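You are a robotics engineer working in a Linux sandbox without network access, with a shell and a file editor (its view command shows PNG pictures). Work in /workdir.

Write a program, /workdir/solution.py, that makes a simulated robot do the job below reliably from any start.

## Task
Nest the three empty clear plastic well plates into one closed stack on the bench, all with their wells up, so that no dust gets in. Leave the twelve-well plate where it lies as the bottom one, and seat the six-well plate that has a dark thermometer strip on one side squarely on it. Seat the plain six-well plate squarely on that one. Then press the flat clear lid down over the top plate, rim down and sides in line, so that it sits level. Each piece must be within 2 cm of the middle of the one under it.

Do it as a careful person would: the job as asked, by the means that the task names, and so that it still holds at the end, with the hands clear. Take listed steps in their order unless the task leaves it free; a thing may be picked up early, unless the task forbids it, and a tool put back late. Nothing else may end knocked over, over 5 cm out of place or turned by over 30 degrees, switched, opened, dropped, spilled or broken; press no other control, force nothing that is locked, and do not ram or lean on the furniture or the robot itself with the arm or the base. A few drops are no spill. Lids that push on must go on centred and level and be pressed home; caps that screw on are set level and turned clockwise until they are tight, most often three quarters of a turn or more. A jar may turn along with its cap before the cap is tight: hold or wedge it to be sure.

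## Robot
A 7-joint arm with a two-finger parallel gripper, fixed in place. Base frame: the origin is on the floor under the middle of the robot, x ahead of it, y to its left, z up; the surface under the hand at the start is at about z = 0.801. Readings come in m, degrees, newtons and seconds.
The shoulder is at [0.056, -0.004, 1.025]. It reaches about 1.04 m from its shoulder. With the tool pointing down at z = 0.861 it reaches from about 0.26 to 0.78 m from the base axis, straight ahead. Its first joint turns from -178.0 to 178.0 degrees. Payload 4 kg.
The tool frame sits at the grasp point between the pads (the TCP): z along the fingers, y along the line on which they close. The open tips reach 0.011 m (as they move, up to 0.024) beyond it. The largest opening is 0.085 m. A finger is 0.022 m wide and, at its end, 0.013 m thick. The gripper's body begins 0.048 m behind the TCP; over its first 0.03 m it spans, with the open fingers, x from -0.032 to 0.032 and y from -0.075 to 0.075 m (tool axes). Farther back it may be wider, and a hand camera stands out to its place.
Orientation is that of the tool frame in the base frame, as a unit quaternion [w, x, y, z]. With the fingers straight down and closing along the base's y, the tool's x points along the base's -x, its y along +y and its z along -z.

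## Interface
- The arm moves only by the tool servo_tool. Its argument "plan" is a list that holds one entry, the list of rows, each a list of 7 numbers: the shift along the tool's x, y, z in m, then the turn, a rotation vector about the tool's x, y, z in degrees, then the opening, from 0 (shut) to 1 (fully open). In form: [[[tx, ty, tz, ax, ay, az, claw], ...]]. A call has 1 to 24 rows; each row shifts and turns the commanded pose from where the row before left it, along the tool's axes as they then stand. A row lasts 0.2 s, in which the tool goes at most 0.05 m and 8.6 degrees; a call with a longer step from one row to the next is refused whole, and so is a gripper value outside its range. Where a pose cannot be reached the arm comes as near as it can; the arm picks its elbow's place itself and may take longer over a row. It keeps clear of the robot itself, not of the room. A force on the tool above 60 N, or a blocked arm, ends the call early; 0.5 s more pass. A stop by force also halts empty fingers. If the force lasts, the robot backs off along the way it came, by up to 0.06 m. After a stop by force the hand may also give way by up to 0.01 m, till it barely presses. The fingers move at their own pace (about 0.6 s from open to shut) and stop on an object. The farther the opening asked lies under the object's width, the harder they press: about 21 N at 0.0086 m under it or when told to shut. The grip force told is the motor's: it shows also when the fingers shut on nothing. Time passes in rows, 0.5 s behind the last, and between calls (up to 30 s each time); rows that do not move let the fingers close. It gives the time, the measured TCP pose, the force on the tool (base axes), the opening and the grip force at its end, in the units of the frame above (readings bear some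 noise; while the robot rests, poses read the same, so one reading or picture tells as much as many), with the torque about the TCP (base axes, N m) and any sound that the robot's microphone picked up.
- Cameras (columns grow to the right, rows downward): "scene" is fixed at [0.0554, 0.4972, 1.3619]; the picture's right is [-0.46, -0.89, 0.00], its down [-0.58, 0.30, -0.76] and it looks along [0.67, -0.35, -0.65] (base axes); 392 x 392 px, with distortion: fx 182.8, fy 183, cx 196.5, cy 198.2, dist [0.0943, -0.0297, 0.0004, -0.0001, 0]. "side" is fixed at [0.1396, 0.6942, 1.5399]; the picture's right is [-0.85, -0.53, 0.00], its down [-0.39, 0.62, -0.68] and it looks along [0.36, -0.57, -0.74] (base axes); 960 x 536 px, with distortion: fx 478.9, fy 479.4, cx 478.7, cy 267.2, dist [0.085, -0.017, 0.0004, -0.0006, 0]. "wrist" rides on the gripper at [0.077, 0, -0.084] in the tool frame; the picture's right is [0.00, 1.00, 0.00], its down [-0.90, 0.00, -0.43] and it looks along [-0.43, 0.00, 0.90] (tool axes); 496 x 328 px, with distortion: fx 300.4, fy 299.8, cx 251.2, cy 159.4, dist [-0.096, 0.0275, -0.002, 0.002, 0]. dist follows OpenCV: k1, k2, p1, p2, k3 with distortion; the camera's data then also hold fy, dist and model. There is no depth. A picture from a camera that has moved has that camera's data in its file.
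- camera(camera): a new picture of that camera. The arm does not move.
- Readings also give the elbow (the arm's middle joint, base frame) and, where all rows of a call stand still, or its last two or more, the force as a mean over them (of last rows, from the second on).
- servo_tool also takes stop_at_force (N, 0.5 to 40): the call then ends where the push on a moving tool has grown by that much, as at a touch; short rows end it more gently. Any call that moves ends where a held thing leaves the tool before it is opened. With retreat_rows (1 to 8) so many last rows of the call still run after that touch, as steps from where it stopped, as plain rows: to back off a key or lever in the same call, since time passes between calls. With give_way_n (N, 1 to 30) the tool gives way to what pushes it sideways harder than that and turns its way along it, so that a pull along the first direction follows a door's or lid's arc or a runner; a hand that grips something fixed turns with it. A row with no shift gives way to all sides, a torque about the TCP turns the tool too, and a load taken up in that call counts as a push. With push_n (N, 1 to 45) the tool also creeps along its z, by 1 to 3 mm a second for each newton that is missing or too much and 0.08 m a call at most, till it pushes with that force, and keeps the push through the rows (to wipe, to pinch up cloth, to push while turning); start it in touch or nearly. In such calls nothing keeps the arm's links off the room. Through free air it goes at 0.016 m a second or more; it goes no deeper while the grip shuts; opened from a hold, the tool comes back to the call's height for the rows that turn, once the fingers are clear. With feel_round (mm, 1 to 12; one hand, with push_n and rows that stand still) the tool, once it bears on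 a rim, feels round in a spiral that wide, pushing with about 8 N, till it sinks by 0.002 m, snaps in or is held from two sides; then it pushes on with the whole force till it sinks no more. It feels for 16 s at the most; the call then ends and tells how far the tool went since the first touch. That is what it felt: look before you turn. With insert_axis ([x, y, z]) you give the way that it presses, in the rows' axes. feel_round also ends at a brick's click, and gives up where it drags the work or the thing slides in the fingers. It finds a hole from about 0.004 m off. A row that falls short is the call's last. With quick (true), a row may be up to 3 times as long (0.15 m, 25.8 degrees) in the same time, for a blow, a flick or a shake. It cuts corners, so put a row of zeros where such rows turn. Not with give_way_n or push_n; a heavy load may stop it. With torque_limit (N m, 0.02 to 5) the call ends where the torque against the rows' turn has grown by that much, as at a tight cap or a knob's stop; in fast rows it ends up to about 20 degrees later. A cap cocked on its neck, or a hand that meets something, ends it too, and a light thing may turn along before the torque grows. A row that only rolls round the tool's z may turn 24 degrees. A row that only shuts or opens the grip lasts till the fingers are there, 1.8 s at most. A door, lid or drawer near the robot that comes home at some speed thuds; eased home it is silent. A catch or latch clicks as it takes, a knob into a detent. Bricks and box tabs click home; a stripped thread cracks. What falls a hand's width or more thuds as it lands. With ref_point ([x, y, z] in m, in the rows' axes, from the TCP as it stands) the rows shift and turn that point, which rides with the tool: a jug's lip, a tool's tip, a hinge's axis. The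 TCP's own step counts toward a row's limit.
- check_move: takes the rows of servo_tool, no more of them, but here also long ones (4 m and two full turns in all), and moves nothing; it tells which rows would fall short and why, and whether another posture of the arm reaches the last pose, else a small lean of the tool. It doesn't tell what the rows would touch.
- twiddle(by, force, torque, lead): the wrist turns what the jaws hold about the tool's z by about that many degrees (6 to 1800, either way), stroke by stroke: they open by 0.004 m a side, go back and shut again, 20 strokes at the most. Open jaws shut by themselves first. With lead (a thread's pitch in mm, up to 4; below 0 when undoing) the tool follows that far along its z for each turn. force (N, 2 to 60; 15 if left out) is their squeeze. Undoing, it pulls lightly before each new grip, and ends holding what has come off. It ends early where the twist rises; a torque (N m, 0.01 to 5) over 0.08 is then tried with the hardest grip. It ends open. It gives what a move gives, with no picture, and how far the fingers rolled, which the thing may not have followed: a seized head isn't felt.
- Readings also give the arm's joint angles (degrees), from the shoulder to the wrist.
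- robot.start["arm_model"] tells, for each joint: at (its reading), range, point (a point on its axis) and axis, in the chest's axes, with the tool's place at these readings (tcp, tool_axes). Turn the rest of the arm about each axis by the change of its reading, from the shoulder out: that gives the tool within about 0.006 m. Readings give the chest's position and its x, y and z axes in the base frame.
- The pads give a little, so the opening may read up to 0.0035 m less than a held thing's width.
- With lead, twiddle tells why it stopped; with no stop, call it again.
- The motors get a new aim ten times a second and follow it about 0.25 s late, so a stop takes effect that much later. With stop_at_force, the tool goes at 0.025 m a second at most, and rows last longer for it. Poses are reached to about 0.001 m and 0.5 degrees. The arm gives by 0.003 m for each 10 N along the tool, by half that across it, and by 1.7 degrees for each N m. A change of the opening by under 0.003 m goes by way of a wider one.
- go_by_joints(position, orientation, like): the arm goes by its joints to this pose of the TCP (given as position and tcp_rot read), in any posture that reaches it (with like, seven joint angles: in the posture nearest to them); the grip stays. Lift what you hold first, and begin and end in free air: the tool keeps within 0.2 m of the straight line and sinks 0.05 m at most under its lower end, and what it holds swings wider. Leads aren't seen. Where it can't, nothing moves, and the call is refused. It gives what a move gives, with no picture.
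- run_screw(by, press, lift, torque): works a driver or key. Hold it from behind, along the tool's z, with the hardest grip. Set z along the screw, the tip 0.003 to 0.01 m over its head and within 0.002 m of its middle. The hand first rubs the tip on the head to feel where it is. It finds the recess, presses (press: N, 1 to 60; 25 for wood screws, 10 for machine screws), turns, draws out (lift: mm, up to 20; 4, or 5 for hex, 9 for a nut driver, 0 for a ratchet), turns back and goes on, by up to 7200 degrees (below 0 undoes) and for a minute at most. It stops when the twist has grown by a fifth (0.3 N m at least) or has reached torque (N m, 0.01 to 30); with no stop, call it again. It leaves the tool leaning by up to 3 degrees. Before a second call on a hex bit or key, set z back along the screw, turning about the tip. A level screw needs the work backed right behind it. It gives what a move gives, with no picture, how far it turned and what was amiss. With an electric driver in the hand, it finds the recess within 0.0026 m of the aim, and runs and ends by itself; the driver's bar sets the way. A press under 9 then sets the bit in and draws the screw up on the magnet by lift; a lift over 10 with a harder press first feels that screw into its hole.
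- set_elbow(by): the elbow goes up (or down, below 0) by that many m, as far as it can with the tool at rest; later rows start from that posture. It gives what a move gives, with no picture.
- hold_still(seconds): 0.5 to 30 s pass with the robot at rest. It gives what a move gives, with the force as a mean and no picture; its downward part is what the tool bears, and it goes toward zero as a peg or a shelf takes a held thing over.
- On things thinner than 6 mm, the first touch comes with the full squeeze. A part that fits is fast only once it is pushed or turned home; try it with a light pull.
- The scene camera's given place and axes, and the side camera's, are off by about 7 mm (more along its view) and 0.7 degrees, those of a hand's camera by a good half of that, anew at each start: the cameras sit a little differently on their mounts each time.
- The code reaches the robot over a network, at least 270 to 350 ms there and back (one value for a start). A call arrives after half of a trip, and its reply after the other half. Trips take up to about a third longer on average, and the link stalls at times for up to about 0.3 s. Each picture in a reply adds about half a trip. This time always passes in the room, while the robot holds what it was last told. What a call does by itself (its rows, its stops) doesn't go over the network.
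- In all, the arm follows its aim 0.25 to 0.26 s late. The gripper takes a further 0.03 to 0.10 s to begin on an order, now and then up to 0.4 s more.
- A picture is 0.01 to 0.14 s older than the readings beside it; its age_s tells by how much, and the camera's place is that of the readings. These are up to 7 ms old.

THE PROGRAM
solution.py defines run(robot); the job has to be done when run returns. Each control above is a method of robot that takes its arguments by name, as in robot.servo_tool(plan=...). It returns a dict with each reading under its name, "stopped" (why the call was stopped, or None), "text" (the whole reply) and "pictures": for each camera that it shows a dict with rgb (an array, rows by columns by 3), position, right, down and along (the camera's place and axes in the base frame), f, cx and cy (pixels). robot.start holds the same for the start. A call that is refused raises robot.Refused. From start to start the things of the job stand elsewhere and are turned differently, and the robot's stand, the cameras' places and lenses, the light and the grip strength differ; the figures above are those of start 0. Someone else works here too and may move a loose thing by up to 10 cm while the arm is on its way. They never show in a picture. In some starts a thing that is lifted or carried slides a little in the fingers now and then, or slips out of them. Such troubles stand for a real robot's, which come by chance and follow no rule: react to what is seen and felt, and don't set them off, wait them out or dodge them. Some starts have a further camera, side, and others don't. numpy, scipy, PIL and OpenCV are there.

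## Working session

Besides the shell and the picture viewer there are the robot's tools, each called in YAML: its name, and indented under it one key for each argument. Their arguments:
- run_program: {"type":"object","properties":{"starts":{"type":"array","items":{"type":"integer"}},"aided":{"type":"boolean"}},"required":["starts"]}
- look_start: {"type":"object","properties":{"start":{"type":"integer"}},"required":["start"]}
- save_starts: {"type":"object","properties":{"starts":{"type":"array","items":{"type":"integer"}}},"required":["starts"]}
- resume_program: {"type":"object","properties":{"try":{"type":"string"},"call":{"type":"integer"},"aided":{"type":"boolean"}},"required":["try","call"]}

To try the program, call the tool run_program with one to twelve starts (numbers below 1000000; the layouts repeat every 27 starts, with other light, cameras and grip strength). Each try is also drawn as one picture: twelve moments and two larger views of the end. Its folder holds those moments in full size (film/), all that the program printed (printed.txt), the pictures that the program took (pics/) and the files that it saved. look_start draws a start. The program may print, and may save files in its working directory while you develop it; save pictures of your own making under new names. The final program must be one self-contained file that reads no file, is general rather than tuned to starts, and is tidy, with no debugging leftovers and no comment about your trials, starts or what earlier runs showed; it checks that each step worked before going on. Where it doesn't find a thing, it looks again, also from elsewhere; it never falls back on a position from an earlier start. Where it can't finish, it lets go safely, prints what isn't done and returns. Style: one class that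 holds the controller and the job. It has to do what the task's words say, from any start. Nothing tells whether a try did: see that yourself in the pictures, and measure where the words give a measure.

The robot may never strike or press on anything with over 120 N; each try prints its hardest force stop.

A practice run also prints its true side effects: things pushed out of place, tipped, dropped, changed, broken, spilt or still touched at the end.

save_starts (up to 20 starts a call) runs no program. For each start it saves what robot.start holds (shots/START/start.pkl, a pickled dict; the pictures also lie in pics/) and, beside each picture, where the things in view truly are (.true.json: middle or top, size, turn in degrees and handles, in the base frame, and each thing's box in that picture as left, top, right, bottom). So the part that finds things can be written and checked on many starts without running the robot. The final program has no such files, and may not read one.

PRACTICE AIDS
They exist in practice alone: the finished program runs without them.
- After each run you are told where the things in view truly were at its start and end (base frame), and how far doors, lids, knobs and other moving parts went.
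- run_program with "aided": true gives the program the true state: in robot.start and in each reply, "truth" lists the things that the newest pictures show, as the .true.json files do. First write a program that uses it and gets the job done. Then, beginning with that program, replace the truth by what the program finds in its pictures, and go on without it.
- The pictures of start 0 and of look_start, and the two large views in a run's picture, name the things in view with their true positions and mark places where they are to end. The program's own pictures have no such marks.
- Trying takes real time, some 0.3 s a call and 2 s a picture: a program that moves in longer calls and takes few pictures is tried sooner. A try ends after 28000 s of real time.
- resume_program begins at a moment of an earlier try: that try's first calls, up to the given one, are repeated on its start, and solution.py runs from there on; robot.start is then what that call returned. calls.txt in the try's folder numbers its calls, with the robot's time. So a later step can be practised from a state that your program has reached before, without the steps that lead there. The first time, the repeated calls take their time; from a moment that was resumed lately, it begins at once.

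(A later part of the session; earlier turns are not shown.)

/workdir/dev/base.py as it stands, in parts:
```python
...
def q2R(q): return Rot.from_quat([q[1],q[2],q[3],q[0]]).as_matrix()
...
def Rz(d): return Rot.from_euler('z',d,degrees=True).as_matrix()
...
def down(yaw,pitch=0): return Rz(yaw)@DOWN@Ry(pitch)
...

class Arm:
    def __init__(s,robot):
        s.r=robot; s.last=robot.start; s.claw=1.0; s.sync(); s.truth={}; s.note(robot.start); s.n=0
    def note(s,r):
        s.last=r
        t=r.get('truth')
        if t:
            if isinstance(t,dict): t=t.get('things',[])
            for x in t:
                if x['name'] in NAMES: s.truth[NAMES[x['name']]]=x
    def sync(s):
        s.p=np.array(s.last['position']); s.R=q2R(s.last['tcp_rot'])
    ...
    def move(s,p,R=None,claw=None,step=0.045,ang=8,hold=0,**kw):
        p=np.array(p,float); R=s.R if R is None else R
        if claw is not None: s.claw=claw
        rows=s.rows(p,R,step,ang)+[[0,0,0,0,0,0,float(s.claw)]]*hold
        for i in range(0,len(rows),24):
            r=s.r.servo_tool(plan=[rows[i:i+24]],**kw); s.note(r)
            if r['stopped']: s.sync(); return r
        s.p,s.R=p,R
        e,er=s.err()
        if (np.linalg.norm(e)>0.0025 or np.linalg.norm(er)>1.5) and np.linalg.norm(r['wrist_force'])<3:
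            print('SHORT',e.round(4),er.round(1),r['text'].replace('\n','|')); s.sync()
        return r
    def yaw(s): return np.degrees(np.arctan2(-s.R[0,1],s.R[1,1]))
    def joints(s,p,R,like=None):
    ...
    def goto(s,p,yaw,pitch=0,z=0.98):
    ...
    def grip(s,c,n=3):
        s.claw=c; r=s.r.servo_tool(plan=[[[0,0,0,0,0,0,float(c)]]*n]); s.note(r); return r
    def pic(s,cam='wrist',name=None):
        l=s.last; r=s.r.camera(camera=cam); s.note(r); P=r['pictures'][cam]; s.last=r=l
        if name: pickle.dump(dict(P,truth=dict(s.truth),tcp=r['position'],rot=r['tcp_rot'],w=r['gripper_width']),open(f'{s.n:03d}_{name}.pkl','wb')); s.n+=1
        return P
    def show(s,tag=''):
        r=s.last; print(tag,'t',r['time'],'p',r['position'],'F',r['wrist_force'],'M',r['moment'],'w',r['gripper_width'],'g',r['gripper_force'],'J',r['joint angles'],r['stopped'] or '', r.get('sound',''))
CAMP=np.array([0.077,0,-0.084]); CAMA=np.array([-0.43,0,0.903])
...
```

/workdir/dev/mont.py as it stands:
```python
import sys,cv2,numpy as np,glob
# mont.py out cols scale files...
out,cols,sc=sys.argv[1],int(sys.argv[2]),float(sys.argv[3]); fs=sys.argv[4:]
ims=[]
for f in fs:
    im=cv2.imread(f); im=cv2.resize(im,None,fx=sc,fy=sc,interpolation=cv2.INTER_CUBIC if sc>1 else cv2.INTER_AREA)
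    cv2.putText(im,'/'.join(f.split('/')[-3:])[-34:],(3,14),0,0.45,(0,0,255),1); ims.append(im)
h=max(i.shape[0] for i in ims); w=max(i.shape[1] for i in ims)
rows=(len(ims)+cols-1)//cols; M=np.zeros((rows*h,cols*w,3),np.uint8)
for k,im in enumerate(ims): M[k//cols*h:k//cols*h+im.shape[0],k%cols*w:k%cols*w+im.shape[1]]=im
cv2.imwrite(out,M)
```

```bash
cd /workdir; cat > dev/fit0.py <<'EOF'
import numpy as np, cv2, pickle, glob, sys
from scipy.spatial.transform import Rotation as Rot
from scipy.optimize import least_squares
from scipy.ndimage import map_coordinates
def project(P,X,cal):
    Rc=np.array([P['right'],P['down'],P['along']])
    c=((X-P['position'])@Rc.T-cal[:3])@Rot.from_rotvec(cal[3:6]).as_matrix()
    x,y=c[:,0]/c[:,2],c[:,1]/c[:,2]; k1,k2,p1,p2,k3=P['dist']; r2=x*x+y*y; g=1+k1*r2+k2*r2*r2
    s=1+cal[6]
    return np.c_[s*P['f']*(x*g+2*p1*x*y+p2*(r2+2*x*x))+P['cx']+cal[7],s*P['fy']*(y*g+p1*(r2+2*y*y)+2*p2*x*y)+P['cy']+cal[8]]
def rect(a,b,z):
    s=np.linspace(-.9,.9,30); t=np.linspace(-.86,.86,20)
    p=np.vstack([np.c_[s*a,s*0+b],np.c_[s*a,s*0-b],np.c_[t*0+a,t*b],np.c_[t*0-a,t*b]])
    d=np.vstack([np.tile([1,0],(60,1)),np.tile([0,1],(40,1))])
    return np.c_[p,p[:,0]*0+z],np.c_[d,d[:,0]*0]
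def wells(nx,ny,pitch,r,z,ox=0):
    a=np.arange(24)*np.pi/12; ps=[];ds=[]
    for i in range(nx):
        for j in range(ny):
            ps.append(np.c_[(i-(nx-1)/2)*pitch+r*np.cos(a)+ox,(j-(ny-1)/2)*pitch+r*np.sin(a),a*0+z]); ds.append(np.c_[-np.sin(a),np.cos(a),a*0])
    return np.vstack(ps),np.vstack(ds)
S0={'12':[63.5,42.4,0.3, 63.5,42.4,10, 62,41,20, 26,11.5,20,0],'6':[63.5,42.4,0.3, 63.5,42.4,10, 62,41,20, 39.1,18,20,0],'L':[63.6,42.6,0.3,63.6,42.6,9,61,40,10]}
S0['T']=S0['6']
def model(k,s):
    s=np.array(s)/1000
    parts=[rect(*s[0:3]),rect(*s[3:6]),rect(*s[6:9])]
    if k!='L': parts.append(wells(*((4,3) if k=='12' else (3,2)),*s[9:13]))
    return np.vstack([p[0] for p in parts]),np.vstack([p[1] for p in parts]),np.concatenate([[i]*len(p[0]) for i,p in enumerate(parts)])
def world(k,s,pose):
    p,d,l=model(k,s); R=Rot.from_euler('z',pose[2]).as_matrix()
    return p@R.T+[pose[0],pose[1],0.8],d@R.T,l
if __name__=='__main__':
    fs=sorted(glob.glob(sys.argv[1]+'/*.pkl')); V=[(f.split('_')[-1][:-4],pickle.load(open(f,'rb'))) for f in fs]
    ks=['12','6','T','L']
    for k,P in V:
        g=P['rgb'].astype(np.float32).mean(2); P['g']=g
        P['r']=cv2.GaussianBlur(g-cv2.morphologyEx(g,cv2.MORPH_OPEN,np.ones((5,5))),(0,0),0.6)
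    T=V[0][1]['truth']
    x=np.r_[np.zeros(9),np.concatenate([np.r_[T[k]['centre'][:2],np.radians(T[k]['yaw']),S0[k]] for k in ks])]; x0=x.copy()
    off={};o=9
    for k in ks: off[k]=o; o+=3+len(S0[k])
    def W(x,k): o=off[k]; return world(k,x[o+3:o+3+len(S0[k])],x[o:o+3])
    # coarse: per-view image shift
    shifts=[]
    for k,P in V:
        p,d,l=W(x,k); u=project(P,p,x[:9]); rr=cv2.GaussianBlur(np.minimum(P['r'],25),(0,0),1)
        best=max((map_coordinates(rr,[u[:,1]+dy,u[:,0]+dx],order=1).mean(),dx,dy) for dx in range(-14,15) for dy in range(-14,15)); shifts.append(best[1:])
    print(shifts)
    for it,rad in enumerate([3,3,2.5,2,2,1.5,1.5,1.5,1.5,1.5]):
        obs=[]
        for (k,P),sh in zip(V,shifts):
            p,d,l=W(x,k); u=project(P,p,x[:9]); t=project(P,p+d*1e-4,x[:9])-u; t/=np.linalg.norm(t,axis=1)[:,None]; n=np.c_[-t[:,1],t[:,0]]
            if it==0: u=u+sh
            s=np.arange(-rad,rad+.01,.1); q=u[:,None]+s[None,:,None]*n[:,None]
            v=sum(map_coordinates(P['r'],[q[...,1]+e*t[:,None,1],q[...,0]+e*t[:,None,0]],order=3) for e in (-1,0,1))/3; j=v.argmax(1)
            ok=(j>0)&(j<len(s)-1)&(v.max(1)>6)&(map_coordinates(P['g'],[u[:,1],u[:,0]],order=1)>90)
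            obs.append((ok,(u+s[j][:,None]*n)[ok],n[ok]))
        def res(x,free=True):
            w={k:W(x,k)[0] for k in ks}
            r=[((project(P,w[k][ok],x[:9])-m)*n).sum(1) for (k,P),(ok,m,n) in zip(V,obs)]
            pr=(x-x0)*0.3
            if it<2:
                for k in ks: pr[off[k]+3:off[k]+3+len(S0[k])]*=100
            pr[7:9]*=100 if len(sys.argv)<3 else 0.1
            pr[6]*=1e5 if len(sys.argv)<3 else 1
            return np.concatenate(r+[pr])
        so=least_squares(res,x,loss='soft_l1',f_scale=0.3,x_scale='jac',max_nfev=12); x=so.x
        print(it,np.median(abs(so.fun)).round(3),len(so.fun))
    np.set_printoptions(suppress=True,precision=2,linewidth=150)
    print('cal mm',x[:3]*1000,'deg',np.degrees(x[3:6]),x[6]*100,x[7:9])
    for k in ks: o=off[k]; print(k,x[o:o+2]*1000,np.degrees(x[o+2]),x[o+3:o+3+len(S0[k])])
    w={k:W(x,k)[0] for k in ks}
    for i,((k,P),(ok,m,n)) in enumerate(zip(V,obs)):
        r=((project(P,w[k][ok],x[:9])-m)*n).sum(1); sh=np.linalg.lstsq(n,r,rcond=None)[0]; print(k,sh,np.median(abs(r)).round(2),end=' | ')
        im=cv2.resize(P['rgb'][...,::-1],None,fx=4,fy=4,interpolation=cv2.INTER_CUBIC); p,d,l=W(x,k)
        for u,c in zip(project(P,p,x[:9]),l): cv2.circle(im,tuple(np.round((u+.5)*4-.5).astype(int)),1,[(255,0,0),(0,160,0),(0,0,255),(255,0,255)][c],-1)
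        cv2.imwrite(f'v/f{i}.png',im[60:1150,400:1600])
EOF
time python3 dev/fit0.py runs/005_start12;  python3 dev/fit0.py runs/005_start12 free | tail -n 7 | head -6
```

```text
[(-5, 1), (-5, 1), (-5, 2), (-2, 3), (-2, -14), (-1, 1), (-1, 4), (-1, -2), (-3, -11), (-1, -1), (-6, 3), (-5, 0), (-6, 1), (-8, 7), (-5, 1), (-3, 1), (-3, -5), (1, 5), (-2, -1), (-4, -1), (-3, 0), (-5, 1), (-5, 3)]
0 0.411 7053
1 0.254 8681
2 0.238 8929
3 0.212 8992
4 0.205 9009
5 0.204 8885
6 0.201 8832
7 0.201 8802
8 0.201 8785
9 0.201 8762
cal mm [ 0.8  -1.39 -4.18] deg [-0.19  0.34  0.1 ] 2.1448413823111543e-05 [-0. -0.]
12 [318.47 160.  ] -119.02652649083102 [63.23 42.11  0.63 63.92 42.13 12.16 64.01 40.13 19.54 26.01 11.55 20.17 -0.08]
6 [588.64 129.05] -35.299397356989154 [63.18 42.09  0.79 63.36 42.15 12.33 61.21 40.13 19.72 39.09 18.01 20.3  -0.03]
T [294.42 454.31] 35.47637279875143 [63.29 42.08  0.6  64.06 42.13 12.59 61.28 40.15 19.68 39.13 18.02 20.16 -0.12]
L [474.92  -6.89] 27.569507625300616 [63.05 42.8   1.31 63.47 40.95  8.11 63.47 40.95  8.11]
12 [-0.15  0.04] 0.2 | 12 [-0.09 -0.15] 0.2 | 12 [0.05 0.11] 0.2 | 12 [ 0.18 -0.11] 0.2 | 12 [ 0.06 -0.26] 0.21 | 12 [-0.06  0.19] 0.2 | L [ 0.09 -0.08] 0.2 | L [-0.02  0.32] 0.19 | L [-0.01  0.06] 0.11 | L [-0.21  0.1 ] 0.4 | L [-0.18 -0.39] 0.21 | L [ 0.01 -0.06] 0.2 | 6 [-0.28  0.08] 0.3 | 6 [0.31 0.  ] 0.2 | 6 [-0.06 -0.06] 0.2 | 6 [-0.02 -0.11] 0.2 | 6 [ 0.18 -0.02] 0.2 | 6 [0.11 0.16] 0.19 | T [-0.12 -0.29] 0.21 | T [ 0.16 -0.15] 0.19 | T [-0.18  0.13] 0.22 | T [ 0.21 -0.08] 0.21 | T [-0.01  0.01] 0.11 | 9 0.201 8986
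cal mm [ 0.77 -1.52 -3.92] deg [0.16 0.33 0.09] -0.48889491769923815 [-0.08 -2.15]
12 [318.49 160.02] -119.00917373258272 [63.45 42.27  0.74 64.1  42.26 12.27 61.41 40.25 19.71 26.08 11.58 20.31 -0.06]
6 [588.64 129.05] -35.284999274331426 [63.41 42.24  0.89 63.57 42.28 12.44 61.4  40.24 19.85 39.2  18.07 20.44 -0.02]
T [294.41 454.3 ] 35.49037652170154 [63.52 42.23  0.72 64.26 42.26 12.69 61.47 40.27 19.8  39.24 18.08 20.31 -0.1 ]
L [474.94  -6.89] 27.586636331739683 [63.11 42.66  1.96 63.69 41.08  8.19 63.69 41.08  8.19]
real	1m30.486s
user	1m36.971s
sys	0m0.924s
```

```bash
cd /workdir; python3 dev/mont.py v/a.png 2 0.8 v/f4.png v/f14.png v/f8.png v/f10.png
```

```text
(no output)
```

View /workdir/v/a.png

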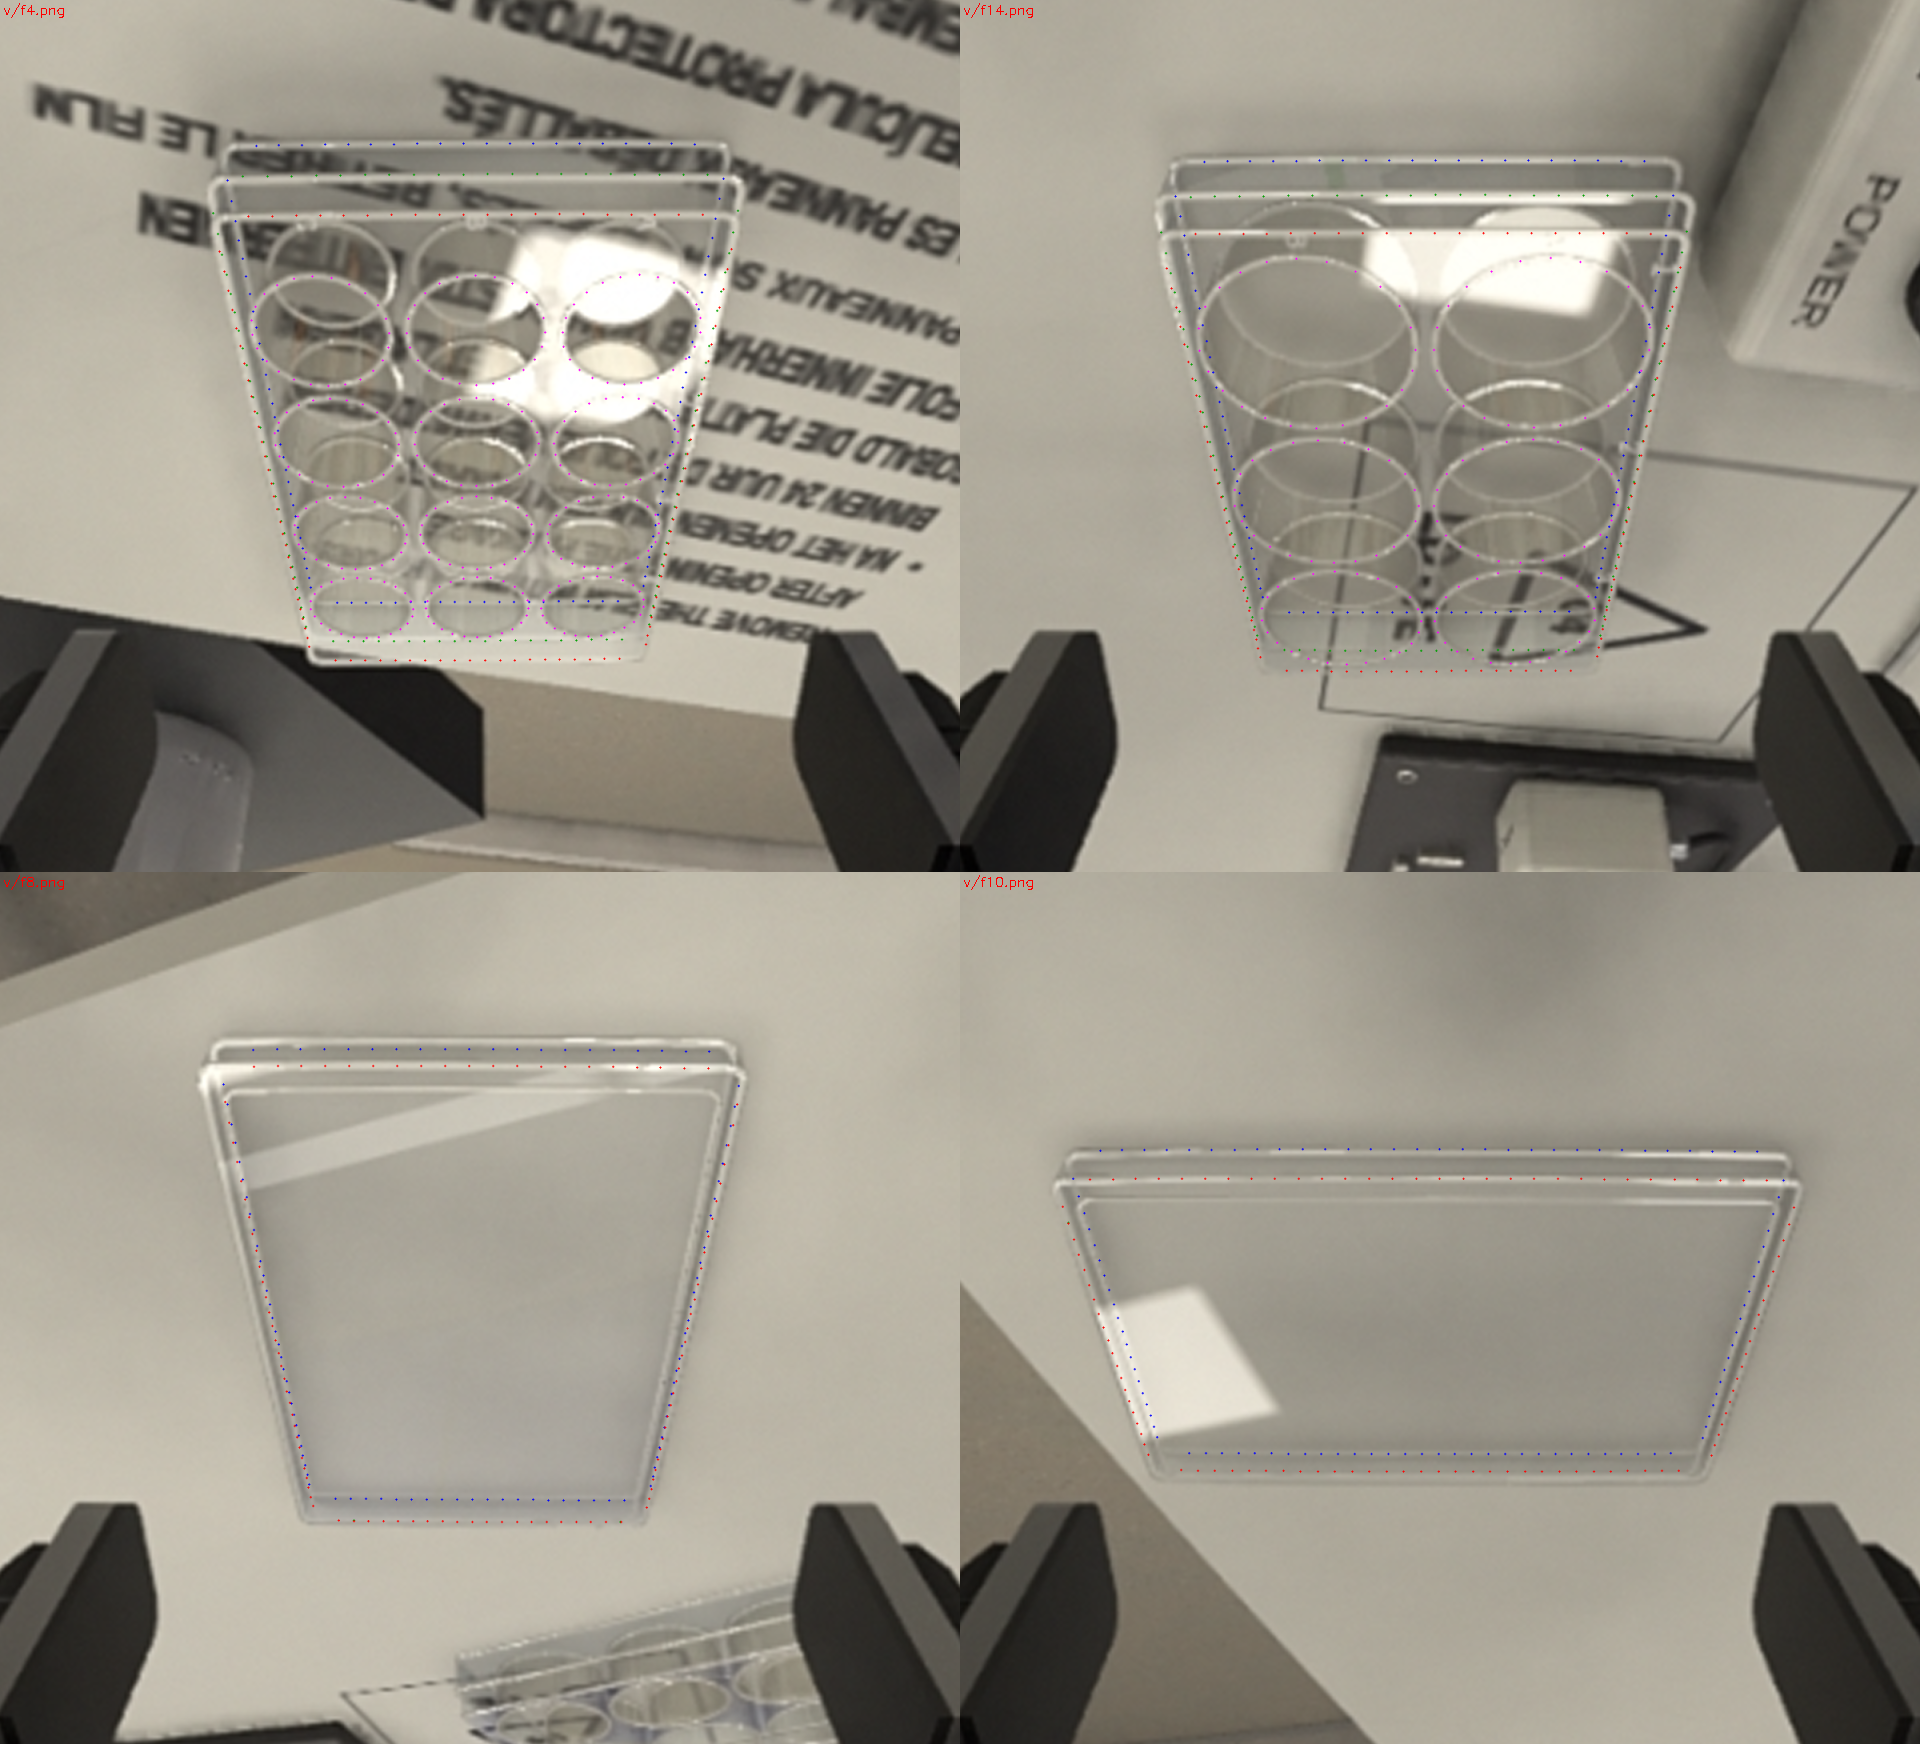

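```bash
cd /workdir; python3 - <<'EOF'
s=open('dev/fit0.py').read()
s=s.replace("S0={'12':[63.5,42.4,0.3, 63.5,42.4,10, 62,41,20, 26,11.5,20,0],'6':[63.5,42.4,0.3, 63.5,42.4,10, 62,41,20, 39.1,18,20,0],'L':[63.6,42.6,0.3,63.6,42.6,9,61,40,10]}",
"S0={'12':[63.3,42.15,0.6, 63.3,42.15,12.3, 61.3,40.15,19.7, 26,11.55,20.2,0],'6':[63.3,42.15,0.6, 63.3,42.15,12.3, 61.3,40.15,19.7, 39.12,18,20.2,0],'L':[63.4,42.3,0.6,63.4,42.3,8.5,60.4,39.3,9.5]}")
s=s.replace("; x0=x.copy()","; x[:6]=[.0008,-.0014,-.0042,-.0033,.006,.0017]; x0=x.copy()")
s=s.replace("range(-14,15)","range(-3,4)").replace("[3,3,2.5,2,2,1.5,1.5,1.5,1.5,1.5]","[2,2,1.5,1.5,1.5,1.2,1.2]")
open('dev/fit0.py','w').write(s)
EOF
python3 dev/fit0.py runs/005_start12 | tail -n 7; python3 dev/mont.py v/a.png 2 0.7 v/f8.png v/f10.png
```

```text
6 0.2 8787
cal mm [ 0.77 -1.38 -3.65] deg [-0.19  0.34  0.09] 1.954233065432473e-06 [-0. -0.]
12 [318.5  160.05] -119.01259343112872 [63.06 41.98  0.68 63.88 42.03 11.98 61.03 40.01 19.61 25.92 11.51 20.15 -0.02]
6 [588.65 129.05] -35.28237179522241 [62.98 41.97  0.81 63.12 42.07 12.11 61.03 40.01 19.71 38.97 17.96 20.28 -0.04]
T [294.41 454.28] 35.487097237667975 [63.12 41.97  0.62 63.23 42.06 12.09 61.1  40.04 19.65 39.01 17.97 20.13 -0.09]
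L [475.61  -8.22] 27.580689328051072 [62.85 41.09  1.32 63.32 42.32  7.94 59.83 38.95  9.43]
12 [-0.09  0.03] 0.2 | 12 [-0.05 -0.16] 0.2 | 12 [-0.02  0.1 ] 0.2 | 12 [ 0.21 -0.02] 0.2 | 12 [ 0.04 -0.19] 0.2 | 12 [-0.06  0.17] 0.2 | L [ 0.17 -0.07] 0.2 | L [0.05 0.27] 0.21 | L [ 0.03 -0.15] 0.19 | L [-0.26  0.24] 0.39 | L [-0.22 -0.21] 0.3 | L [ 0.04 -0.13] 0.2 | 6 [-0.26  0.07] 0.3 | 6 [ 0.3  -0.02] 0.2 | 6 [-0.06  0.03] 0.2 | 6 [-0.13 -0.09] 0.2 | 6 [ 0.15 -0.02] 0.2 | 6 [0.13 0.13] 0.19 | T [-0.15 -0.25] 0.21 | T [ 0.13 -0.13] 0.17 | T [-0.22  0.19] 0.22 | T [ 0.07 -0.12] 0.2 | T [-0.02 -0.02] 0.1 | 
```

View /workdir/v/a.png

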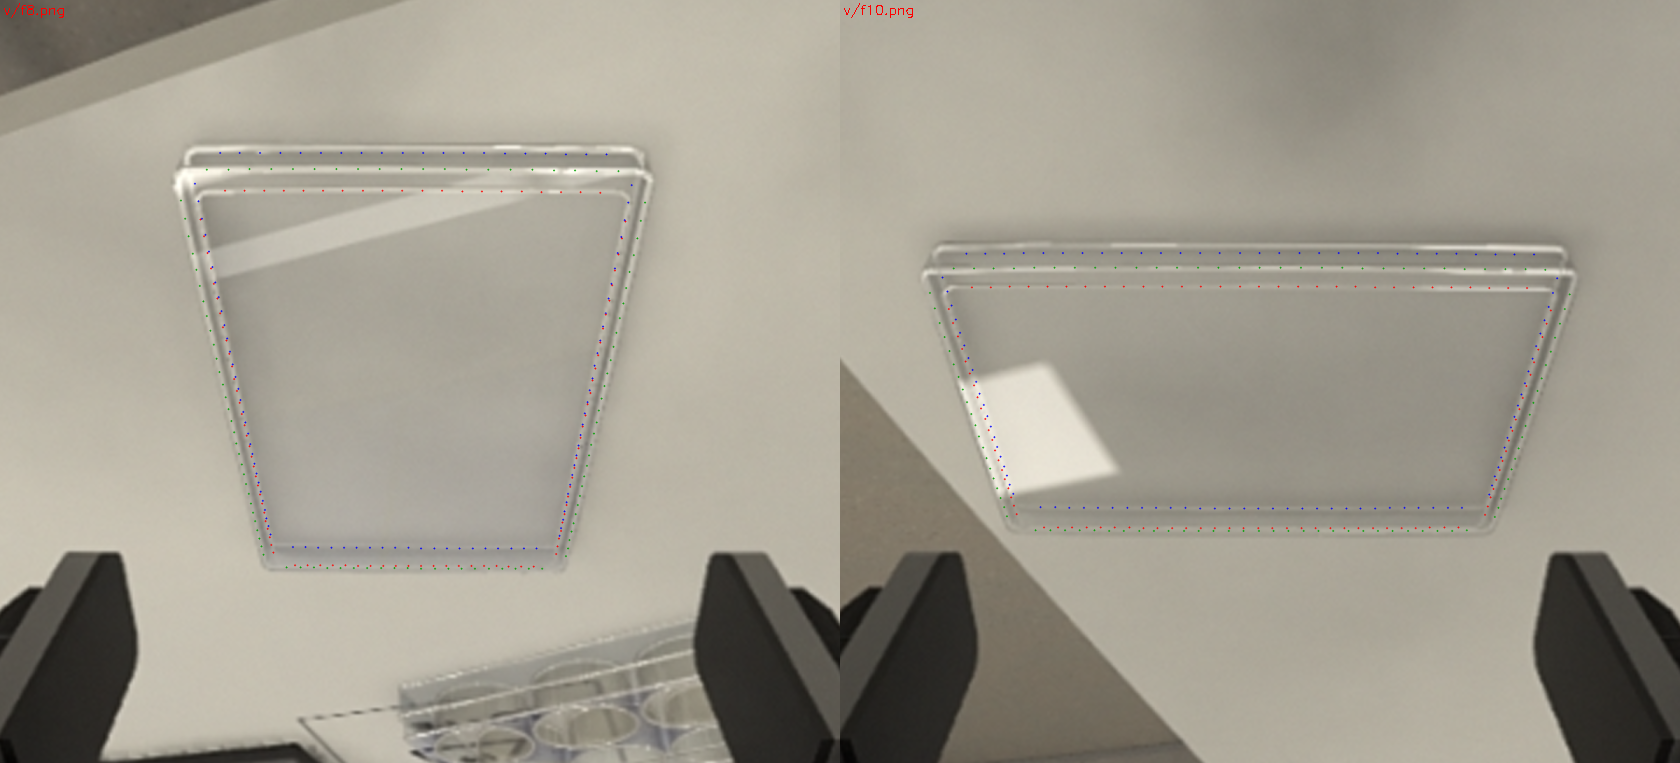

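```bash
cd /workdir; python3 - <<'EOF'
s=open('dev/base.py').read()
s=s.replace("np.linalg.norm(e)>0.0025 or np.linalg.norm(er)>1.5","np.linalg.norm(e)>0.006 or np.linalg.norm(er)>2")
s=s.replace("""print('SHORT',e.round(4),er.round(1),r['text'].replace('\\n','|'))""","print('SHORT',e.round(4),er.round(1))")
s=s.replace("    def yaw(s)","""    def fine(s,p,R,n=5,tol=0.0002,verbose=False,gain=1.0):
        p=np.array(p,float)
        for i in range(n):
            e=p-np.array(s.last['position']); er=Rot.from_matrix(R@q2R(s.last['tcp_rot']).T).as_rotvec()
            if verbose: print('  fine',i,(e*1000).round(1),np.degrees(er).round(2),'cmd',((s.p-p)*1000).round(1))
            if np.linalg.norm(e)<tol and np.linalg.norm(er)<0.003: break
            s.move(s.p+gain*e,Rot.from_rotvec(gain*er).as_matrix()@s.R,hold=1)
    def yaw(s)""")
s=s.replace("""'J',r['joint angles'],r['stopped'] or '', r.get('sound',''))""","""'STOP '+r['stopped'][:60] if r['stopped'] else '', *[(k,r[k]) for k in r if k not in KEYS])""")
s=s.replace("class Arm:","""KEYS=['stopped', 'text', 'time', 'position', 'tcp_rot', 'wrist_force', 'moment', 'gripper_width', 'gripper_force', 'joint angles', 'elbow', "joints allow a turn about the tool's z of", 'chest position', 'chest axes', 'truth', 'pictures']
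class Arm:""")
open('dev/base.py','w').write(s)
EOF
cat > dev/e3.py <<'EOF'
def run(robot):
    a=Arm(robot)
    c=np.array([0.4756,-0.0082]); yaw=27.58; R=down(yaw); ex=Rz(yaw)[:,0]; ey=Rz(yaw)[:,1]
    a.goto([*c,0.84],yaw,z=0.95); a.show('arrive')
    for i in range(2): a.note(robot.hold_still(seconds=2)); a.show('wait')
    a.fine([*c,0.84],R,8,verbose=True); a.pic(name='L')
    a.move(a.p+[0,0,-0.016],step=0.004); a.fine([*c,0.824],R,8,verbose=True); a.pic(name='L')
    for i in range(3):
        a.move(a.p+[0,0,-0.008],step=0.001,stop_at_force=5); a.show('down')
    a.pic(name='L')
    for f in (10,20,35):
        a.note(robot.servo_tool(plan=[[[0,0,0,0,0,0,1]]*8],push_n=f)); a.sync(); a.show('push')
    a.pic(name='L')
    a.move(a.p+[0,0,0.002]); a.grip(0.8); a.show('grip')
    a.move(a.p+[0,0,0.04],step=0.01); a.show('lift'); a.pic(name='L'); print(a.truth['L'])
EOF
cat dev/base.py dev/e3.py > solution.py
```

```text
(no output)
```

run_program:
  starts: [12]
  aided: true

```text
start 12: the program ran to its end; ended at 53 s after 36 calls; force stops 0; side effects: plate lid is still touched; picture: runs/006_start12/film.png
truly, at the start (base frame, m): six-well plate with thermometer strip middle [0.295, 0.455, 0.81], turned 36.0 degrees; twelve-well plate middle [0.319, 0.161, 0.81], turned -119.0 degrees; six-well plate middle [0.589, 0.13, 0.81], turned -35.0 degrees; well plate lid middle [0.476, -0.008, 0.805], turned 28.0 degrees; feed button middle [0.533, 0.284, 0.834], slid to -0.0 (shut 0.0, open 0.004); reset button middle [0.56, 0.258, 0.834], slid to -0.0 (shut 0.0, open 0.004); apply button middle [0.507, 0.311, 0.834], slid to -0.0 (shut 0.0, open 0.004); labeller power switch middle [0.586, 0.231, 0.839], turned to 60.0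 degrees (shut 0.0, open 60.0); printer cover middle [0.608, 0.485, 1.012], turned to -0.0 degrees (shut 0.0, open 165.0)
truly, at the end (base frame, m): six-well plate with thermometer strip middle [0.295, 0.455, 0.81], turned 36.0 degrees; twelve-well plate middle [0.319, 0.161, 0.81], turned -119.0 degrees; six-well plate middle [0.589, 0.13, 0.81], turned -35.0 degrees; well plate lid middle [0.475, -0.009, 0.832], turned 28.0 degrees; labeller power switch middle [0.586, 0.231, 0.839], turned to 60.0 degrees (shut 0.0, open 60.0); reset button middle [0.56, 0.258, 0.834], slid to -0.0 (shut 0.0, open 0.004); feed button middle [0.533, 0.284, 0.834], slid to -0.0 (shut 0.0, open 0.004); apply button middle [0.507, 0.311, 0.834], slid to -0.0 (shut 0.0, open 0.004)
truly, parts that move: feed button slides from 0 (shut) to 4 (open) mm: -0 at the start, -0 to -0 on the way, -0 at the end; reset button slides from 0 (shut) to 4 (open) mm: -0 at the start, -0 to -0 on the way, -0 at the end; apply button slides from 0 (shut) to 4 (open) mm: -0 at the start, -0 to -0 on the way, -0 at the end; labeller power switch turns from 0 (shut) to 60 (open) degrees: 60 at the start, 60 to 60 on the way, 60 at the end; printer cover turns from 0 (shut) to 165 (open) degrees: -0 at the start, -0 to -0 on the way, -0 at the end; read button slides from 0 (shut) to 4 (open) mm: -0 at the start, -0 to -0 on the way, -0 at the end
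1 -0. ]
  fine 5 [-0.3 -0.3 -0.8] [-0.3   0.28  0.04] cmd [0.1 0.4 1.3]
  fine 6 [-0.4  0.7 -0.4] [ 0.14 -0.08 -0.08] cmd [-0.2  0.1  0.5]
  fine 7 [ 0.3  0.1 -0.1] [ 0.14 -0.08 -0.08] cmd [-0.6  0.8  0.1]
  fine 0 [-0.6 -0.7 -0.4] [ 0.14 -0.08 -0.08] cmd [-0.3  0.9 -0. ]
  fine 1 [0.9 0.4 0.4] [-0.33 -0.08  0.29] cmd [-0.9  0.2 -0.4]
  fine 2 [-0.6 -1.  -0.3] [-0.05  0.22  0.04] cmd [ 0.   0.6 -0. ]
  fine 3 [-0.4  1.2  0.9] [ 0.25 -0.06 -0.08] cmd [-0.6 -0.4 -0.3]
  fine 4 [ 1.  -0.6 -0.5] [-0.17  0.2   0.04] cmd [-1.   0.8  0.6]
  fine 5 [ 0.2  0.  -0.4] [-0.06 -0.25  0.17] cmd [0.  0.2 0.1]
  fine 6 [ 0.2  0.  -0.5] [-0.06 -0.25  0.04] cmd [ 0.2  0.2 -0.3]
  fine 7 [0.3 0.  0.6] [0.2  0.17 0.04] cmd [ 0.4  0.2 -0.8]
down t 35.9 p [0.4764, -0.0075, 0.8184] F [0.4, -1.4, 1.4] M [0.07, 0.0, 0.0] w 0.085 g 0.3 STOP stopped in row 9: the force on the tool changed by as much a ('stopped in row 9', "the force on the tool changed by as much as was asked; the commanded pose now lies on the row's line, as far along as the tool got")
down t 37.7 p [0.4768, -0.0079, 0.8184] F [-0.6, -0.2, 0.5] M [0.03, 0.03, 0.01] w 0.085 g 0.5 STOP stopped in row 4: the force on the tool changed by as much a ('stopped in row 4', "the force on the tool changed by as much as was asked; the commanded pose now lies on the row's line, as far along as the tool got")
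down t 39.4 p [0.4765, -0.0082, 0.8183] F [0.4, -1.1, 1.6] M [0.05, 0.06, 0.0] w 0.085 g 0.3 STOP stopped in row 4: the force on the tool changed by as much a ('stopped in row 4', "the force on the tool changed by as much as was asked; the commanded pose now lies on the row's line, as far along as the tool got")
push t 42.3 p [0.4764, -0.0082, 0.8169] F [-0.2, 0.7, 7.2] M [0.24, 0.15, 0.03] w 0.0855 g 0.4  ('mean force', [-0.6, 0.29, 8.36])
push t 44.8 p [0.4765, -0.0082, 0.8165] F [-3.4, -0.3, 20.2] M [0.43, 0.35, 0.02] w 0.0855 g 1.4  ('mean force', [-2.96, -0.6, 18.8])
push t 47.3 p [0.4774, -0.0073, 0.8116] F [-4.9, 0.1, 33.3] M [-0.02, 0.3, -0.07] w 0.0859 g 1.4  ('mean force', [-5.97, -0.84, 31.45])
grip t 50.5 p [0.4772, -0.0074, 0.8117] F [-3.2, 1.2, 27.3] M [0.04, 0.29, -0.04] w 0.0859 g 36.4  ('mean force', [-3.86, 0.6, 29.95])
SHORT [-0.0015 -0.0015 -0.0148] [-0.1  0.1 -0. ]
lift t 52.4 p [0.4759, -0.0088, 0.8388] F [0.3, -0.4, 0.1] M [0.0, -0.01, 0.01] w 0.0859 g 35.6 
{'name': 'well plate lid', 'centre': [0.475, -0.009, 0.832], 'size': [0.128, 0.086, 0.01], 'yaw': 28.0, 'tilt': 0, 'foot_top_z': [0.827, 0.837]}
```

```bash
cd /workdir; head -12 runs/006_start12/printed.txt | cut -c1-200; sed -i "s/for k in r if k not in KEYS/for k in r if k not in KEYS and not k.startswith('stopped')/; s/r\['stopped'\]\[:60\]/r['stopped'][11:45]/" dev/base.py; P=runs/006_start12/pics; ls $P/*wrist.png;  python3 dev/mont.py v/a.png 2 1.6 $(ls $P/*wrist.png | tail -4)
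```

```text
arrive t 4.2 p [0.4761, -0.0076, 0.8392] F [0.6, 0.7, 0.1] M [-0.02, 0.05, 0.03] w 0.085 g 0.0 
wait t 7.1 p [0.476, -0.0079, 0.8396] F [-0.5, 0.4, 0.7] M [0.03, 0.02, 0.01] w 0.085 g 0.0  ('mean force', [-0.09, 0.07, 0.08])
wait t 10.0 p [0.476, -0.0079, 0.8397] F [0.0, -0.2, 0.5] M [0.01, -0.02, 0.01] w 0.085 g 0.0  ('mean force', [-0.06, -0.05, 0.08])
  fine 0 [-0.4 -0.3  0.3] [ 0.14 -0.08 -0.08] cmd [0. 0. 0.]
  fine 1 [0.5 0.5 0.3] [ 0.14 -0.08 -0.08] cmd [-0.4 -0.3  0.3]
  fine 2 [-0.1  0.1 -0.8] [-0.3   0.28 -0.08] cmd [0.1 0.2 0.6]
  fine 3 [-0.2 -0.4  0.2] [ 0.14 -0.08  0.04] cmd [ 0.   0.3 -0.2]
  fine 4 [0.3 0.5 1.3] [ 0.14 -0.08  0.04] cmd [-0.2 -0.1 -0. ]
  fine 5 [-0.3 -0.3 -0.8] [-0.3   0.28  0.04] cmd [0.1 0.4 1.3]
  fine 6 [-0.4  0.7 -0.4] [ 0.14 -0.08 -0.08] cmd [-0.2  0.1  0.5]
  fine 7 [ 0.3  0.1 -0.1] [ 0.14 -0.08 -0.08] cmd [-0.6  0.8  0.1]
  fine 0 [-0.6 -0.7 -0.4] [ 0.14 -0.08 -0.08] cmd [-0.3  0.9 -0. ]
runs/006_start12/pics/000_wrist.png
runs/006_start12/pics/017_wrist.png
runs/006_start12/pics/029_wrist.png
runs/006_start12/pics/034_wrist.png
runs/006_start12/pics/039_wrist.png
runs/006_start12/pics/044_wrist.png
```

View /workdir/v/a.png

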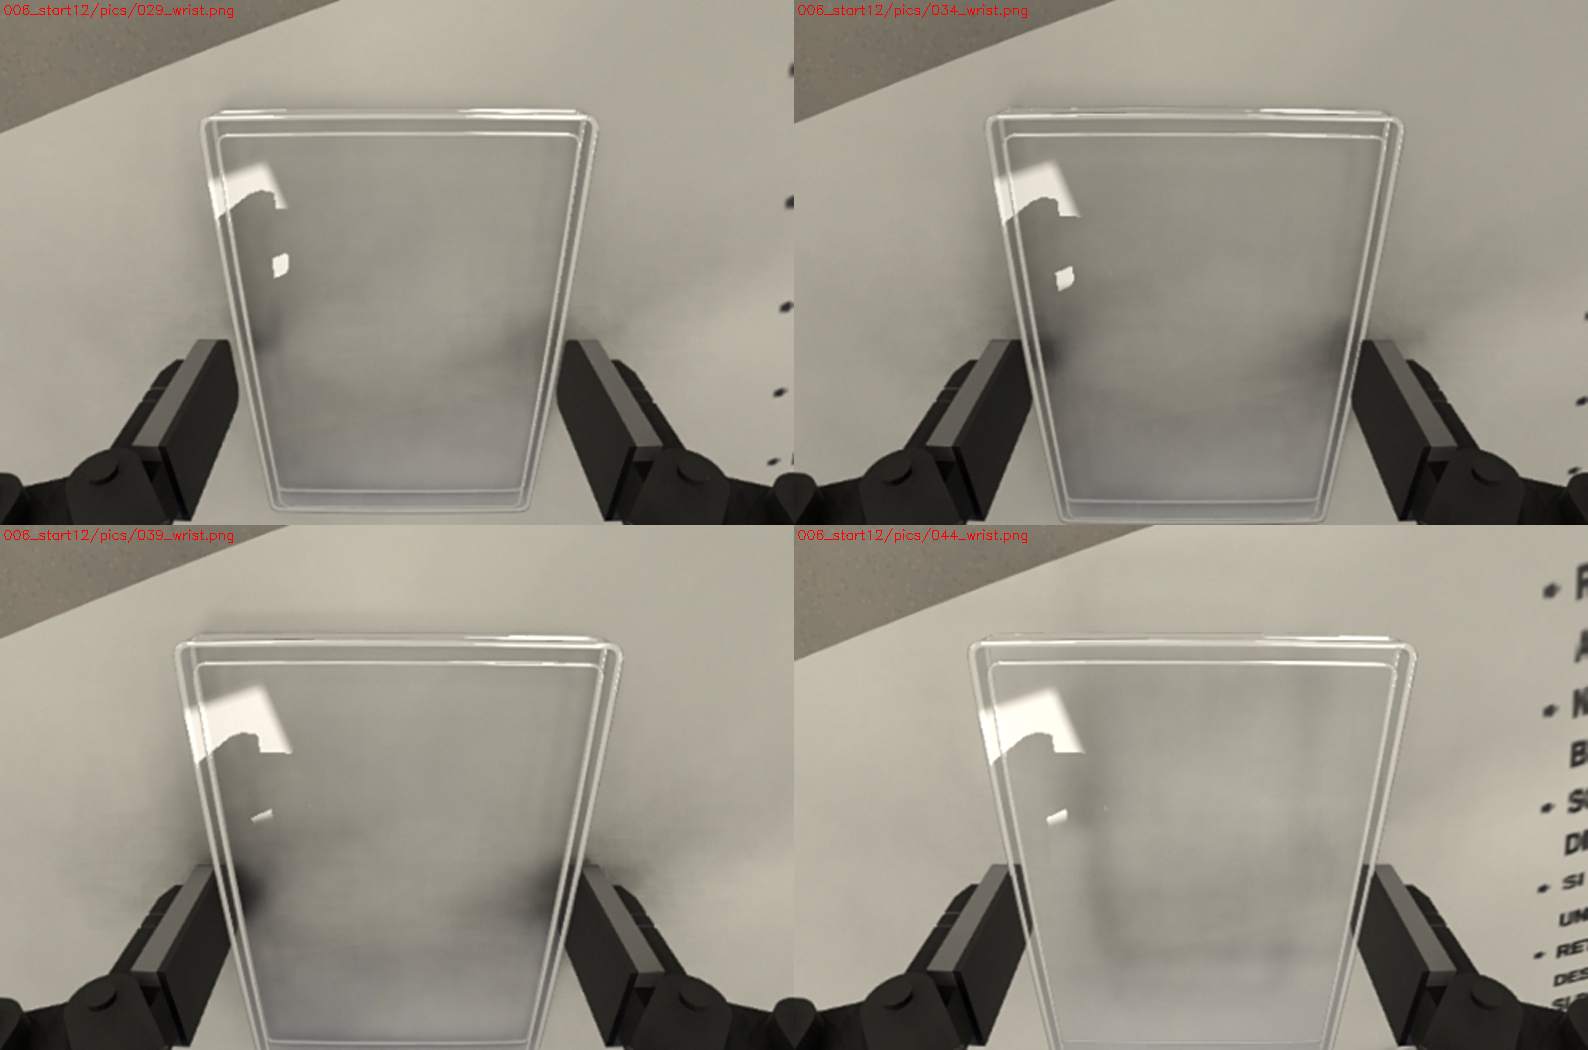

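```bash
cd /workdir; cat > dev/e4.py <<'EOF'
def run(robot):
    a=Arm(robot)
    c=np.array([0.4756,-0.0082]); yaw=27.58; R=down(yaw); ex=Rz(yaw)[:2,0]; ey=Rz(yaw)[:2,1]
    def loc(tag):
        p=np.array(a.last['position']); a.show(tag+' loc %.1f %.1f'%((p[:2]-c)@ex*1000,(p[:2]-c)@ey*1000))
    a.goto([*c,0.85],yaw,z=0.95)
    for w in (0.6,0.925,0.975):
        a.grip(w,5); a.move([*c,0.832],hold=2); a.move([*c,0.812],step=0.001,stop_at_force=3); loc('touch %.3f'%w)
        if w<0.97: a.move([*c,0.85])
    a.note(robot.servo_tool(plan=[[[0,0,0,0,0,0,a.claw]]*6],push_n=3)); a.sync(); loc('push')
    for w in (0.93,0.89,0.85):
        a.grip(w); loc('grip %.2f'%w)
    a.pic(name='L')
    a.move(a.p+[0,0,0.015],step=0.005); loc('lift'); a.pic(name='L'); print(a.truth['L'])
    a.move(a.p+[0,0,-0.0135],step=0.005); a.grip(1); loc('open'); a.move(a.p+[0,0,0.03],step=0.005);  a.pic(name='L'); print(a.truth['L'])
EOF
cat dev/base.py dev/e4.py > solution.py
```

```text
(no output)
```

run_program:
  starts: [12]
  aided: true

```text
start 12: the program ran to its end; ended at 42 s after 25 calls; force stops 0; side effects: none; picture: runs/007_start12/film.png
truly, at the start (base frame, m): six-well plate with thermometer strip middle [0.295, 0.455, 0.81], turned 36.0 degrees; twelve-well plate middle [0.319, 0.161, 0.81], turned -119.0 degrees; six-well plate middle [0.589, 0.13, 0.81], turned -35.0 degrees; well plate lid middle [0.476, -0.008, 0.805], turned 28.0 degrees; feed button middle [0.533, 0.284, 0.834], slid to -0.0 (shut 0.0, open 0.004); reset button middle [0.56, 0.258, 0.834], slid to -0.0 (shut 0.0, open 0.004); apply button middle [0.507, 0.311, 0.834], slid to -0.0 (shut 0.0, open 0.004); labeller power switch middle [0.586, 0.231, 0.839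], turned to 60.0 degrees (shut 0.0, open 60.0); printer cover middle [0.608, 0.485, 1.012], turned to -0.0 degrees (shut 0.0, open 165.0)
truly, at the end (base frame, m): six-well plate with thermometer strip middle [0.295, 0.455, 0.81], turned 36.0 degrees; twelve-well plate middle [0.319, 0.161, 0.81], turned -119.0 degrees; six-well plate middle [0.589, 0.13, 0.81], turned -35.0 degrees; well plate lid middle [0.514, -0.064, 0.805], turned 29.0 degrees; labeller power switch middle [0.586, 0.231, 0.839], turned to 60.0 degrees (shut 0.0, open 60.0); reset button middle [0.56, 0.258, 0.834], slid to -0.0 (shut 0.0, open 0.004); feed button middle [0.533, 0.284, 0.834], slid to -0.0 (shut 0.0, open 0.004); apply button middle [0.507, 0.311, 0.834], slid to -0.0 (shut 0.0, open 0.004)
truly, parts that move: feed button slides from 0 (shut) to 4 (open) mm: -0 at the start, -0 to -0 on the way, -0 at the end; reset button slides from 0 (shut) to 4 (open) mm: -0 at the start, -0 to -0 on the way, -0 at the end; apply button slides from 0 (shut) to 4 (open) mm: -0 at the start, -0 to -0 on the way, -0 at the end; labeller power switch turns from 0 (shut) to 60 (open) degrees: 60 at the start, 60 to 60 on the way, 60 at the end; printer cover turns from 0 (shut) to 165 (open) degrees: -0 at the start, -0 to -0 on the way, -0 at the end; read button slides from 0 (shut) to 4 (open) mm: -0 at the start, -0 to -0 on the way, -0 at the end
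touch 0.600 loc 0.0 -0.8 t 9.8 p [0.476, -0.0089, 0.8303] F [0.8, -0.3, 1.4] M [-0.04, -0.03, 0.01] w 0.0514 g 0.1 STOP row 5: the force on the tool chang
touch 0.925 loc -0.7 1.0 t 17.5 p [0.4745, -0.0076, 0.8227] F [-1.3, 0.1, 1.3] M [-0.04, -0.04, 0.0] w 0.079 g 0.6 STOP row 12: the force on the tool chan
touch 0.975 loc 1.3 -0.2 t 25.4 p [0.4769, -0.0078, 0.8213] F [-0.2, -0.6, 0.1] M [-0.01, -0.02, 0.0] w 0.0831 g 0.1 STOP row 13: the force on the tool chan
push loc 1.5 -0.6 t 27.5 p [0.4772, -0.008, 0.8209] F [-1.1, 1.0, 2.9] M [-0.1, -0.05, -0.02] w 0.0834 g 1.0  ('mean force', [-0.71, 0.26, 2.5])
grip 0.93 loc 1.7 -1.3 t 29.2 p [0.4777, -0.0086, 0.822] F [-0.2, -1.5, 5.4] M [-0.2, -0.11, -0.04] w 0.0801 g 2.2  ('mean force', [-0.53, -0.96, 4.78])
grip 0.89 loc 1.8 -1.8 t 30.9 p [0.478, -0.009, 0.823] F [1.3, -2.1, 6.8] M [-0.31, -0.13, -0.01] w 0.0773 g 3.3  ('mean force', [0.79, -1.76, 6.92])
grip 0.85 loc 2.1 -2.1 t 32.5 p [0.4784, -0.0091, 0.824] F [1.1, -1.8, 8.4] M [-0.35, -0.18, -0.02] w 0.0731 g 3.9  ('mean force', [0.84, -1.67, 7.56])
lift loc 0.9 0.1 t 34.7 p [0.4763, -0.0077, 0.8352] F [0.1, -0.7, 0.0] M [-0.02, 0.0, 0.03] w 0.0719 g 0.1 
{'name': 'well plate lid', 'centre': [0.513, -0.063, 0.805], 'size': [0.128, 0.086, 0.01], 'yaw': 29.0, 'tilt': 0, 'foot_top_z': [0.8, 0.81]}
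open loc 0.7 -0.2 t 38.8 p [0.4763, -0.0081, 0.8237] F [-0.8, -0.2, -0.2] M [-0.01, -0.01, -0.02] w 0.0852 g 0.0  ('mean force', [-0.1, 0.3, 0.11])
{'name': 'well plate lid', 'centre': [0.514, -0.064, 0.805], 'size': [0.128, 0.086, 0.01], 'yaw': 29.0, 'tilt': 0, 'foot_top_z': [0.8, 0.81]}
```

```bash
cd /workdir; ls runs/007_start12/film; python3 dev/mont.py v/a.png 3 0.6 $(ls runs/007_start12/film/*.png | head -6)
```

```text
00_0s.png
01_7s.png
02_7s.png
03_13s.png
04_19s.png
05_19s.png
06_26s.png
07_26s.png
08_31s.png
09_37s.png
10_37s.png
11_42s.png
```

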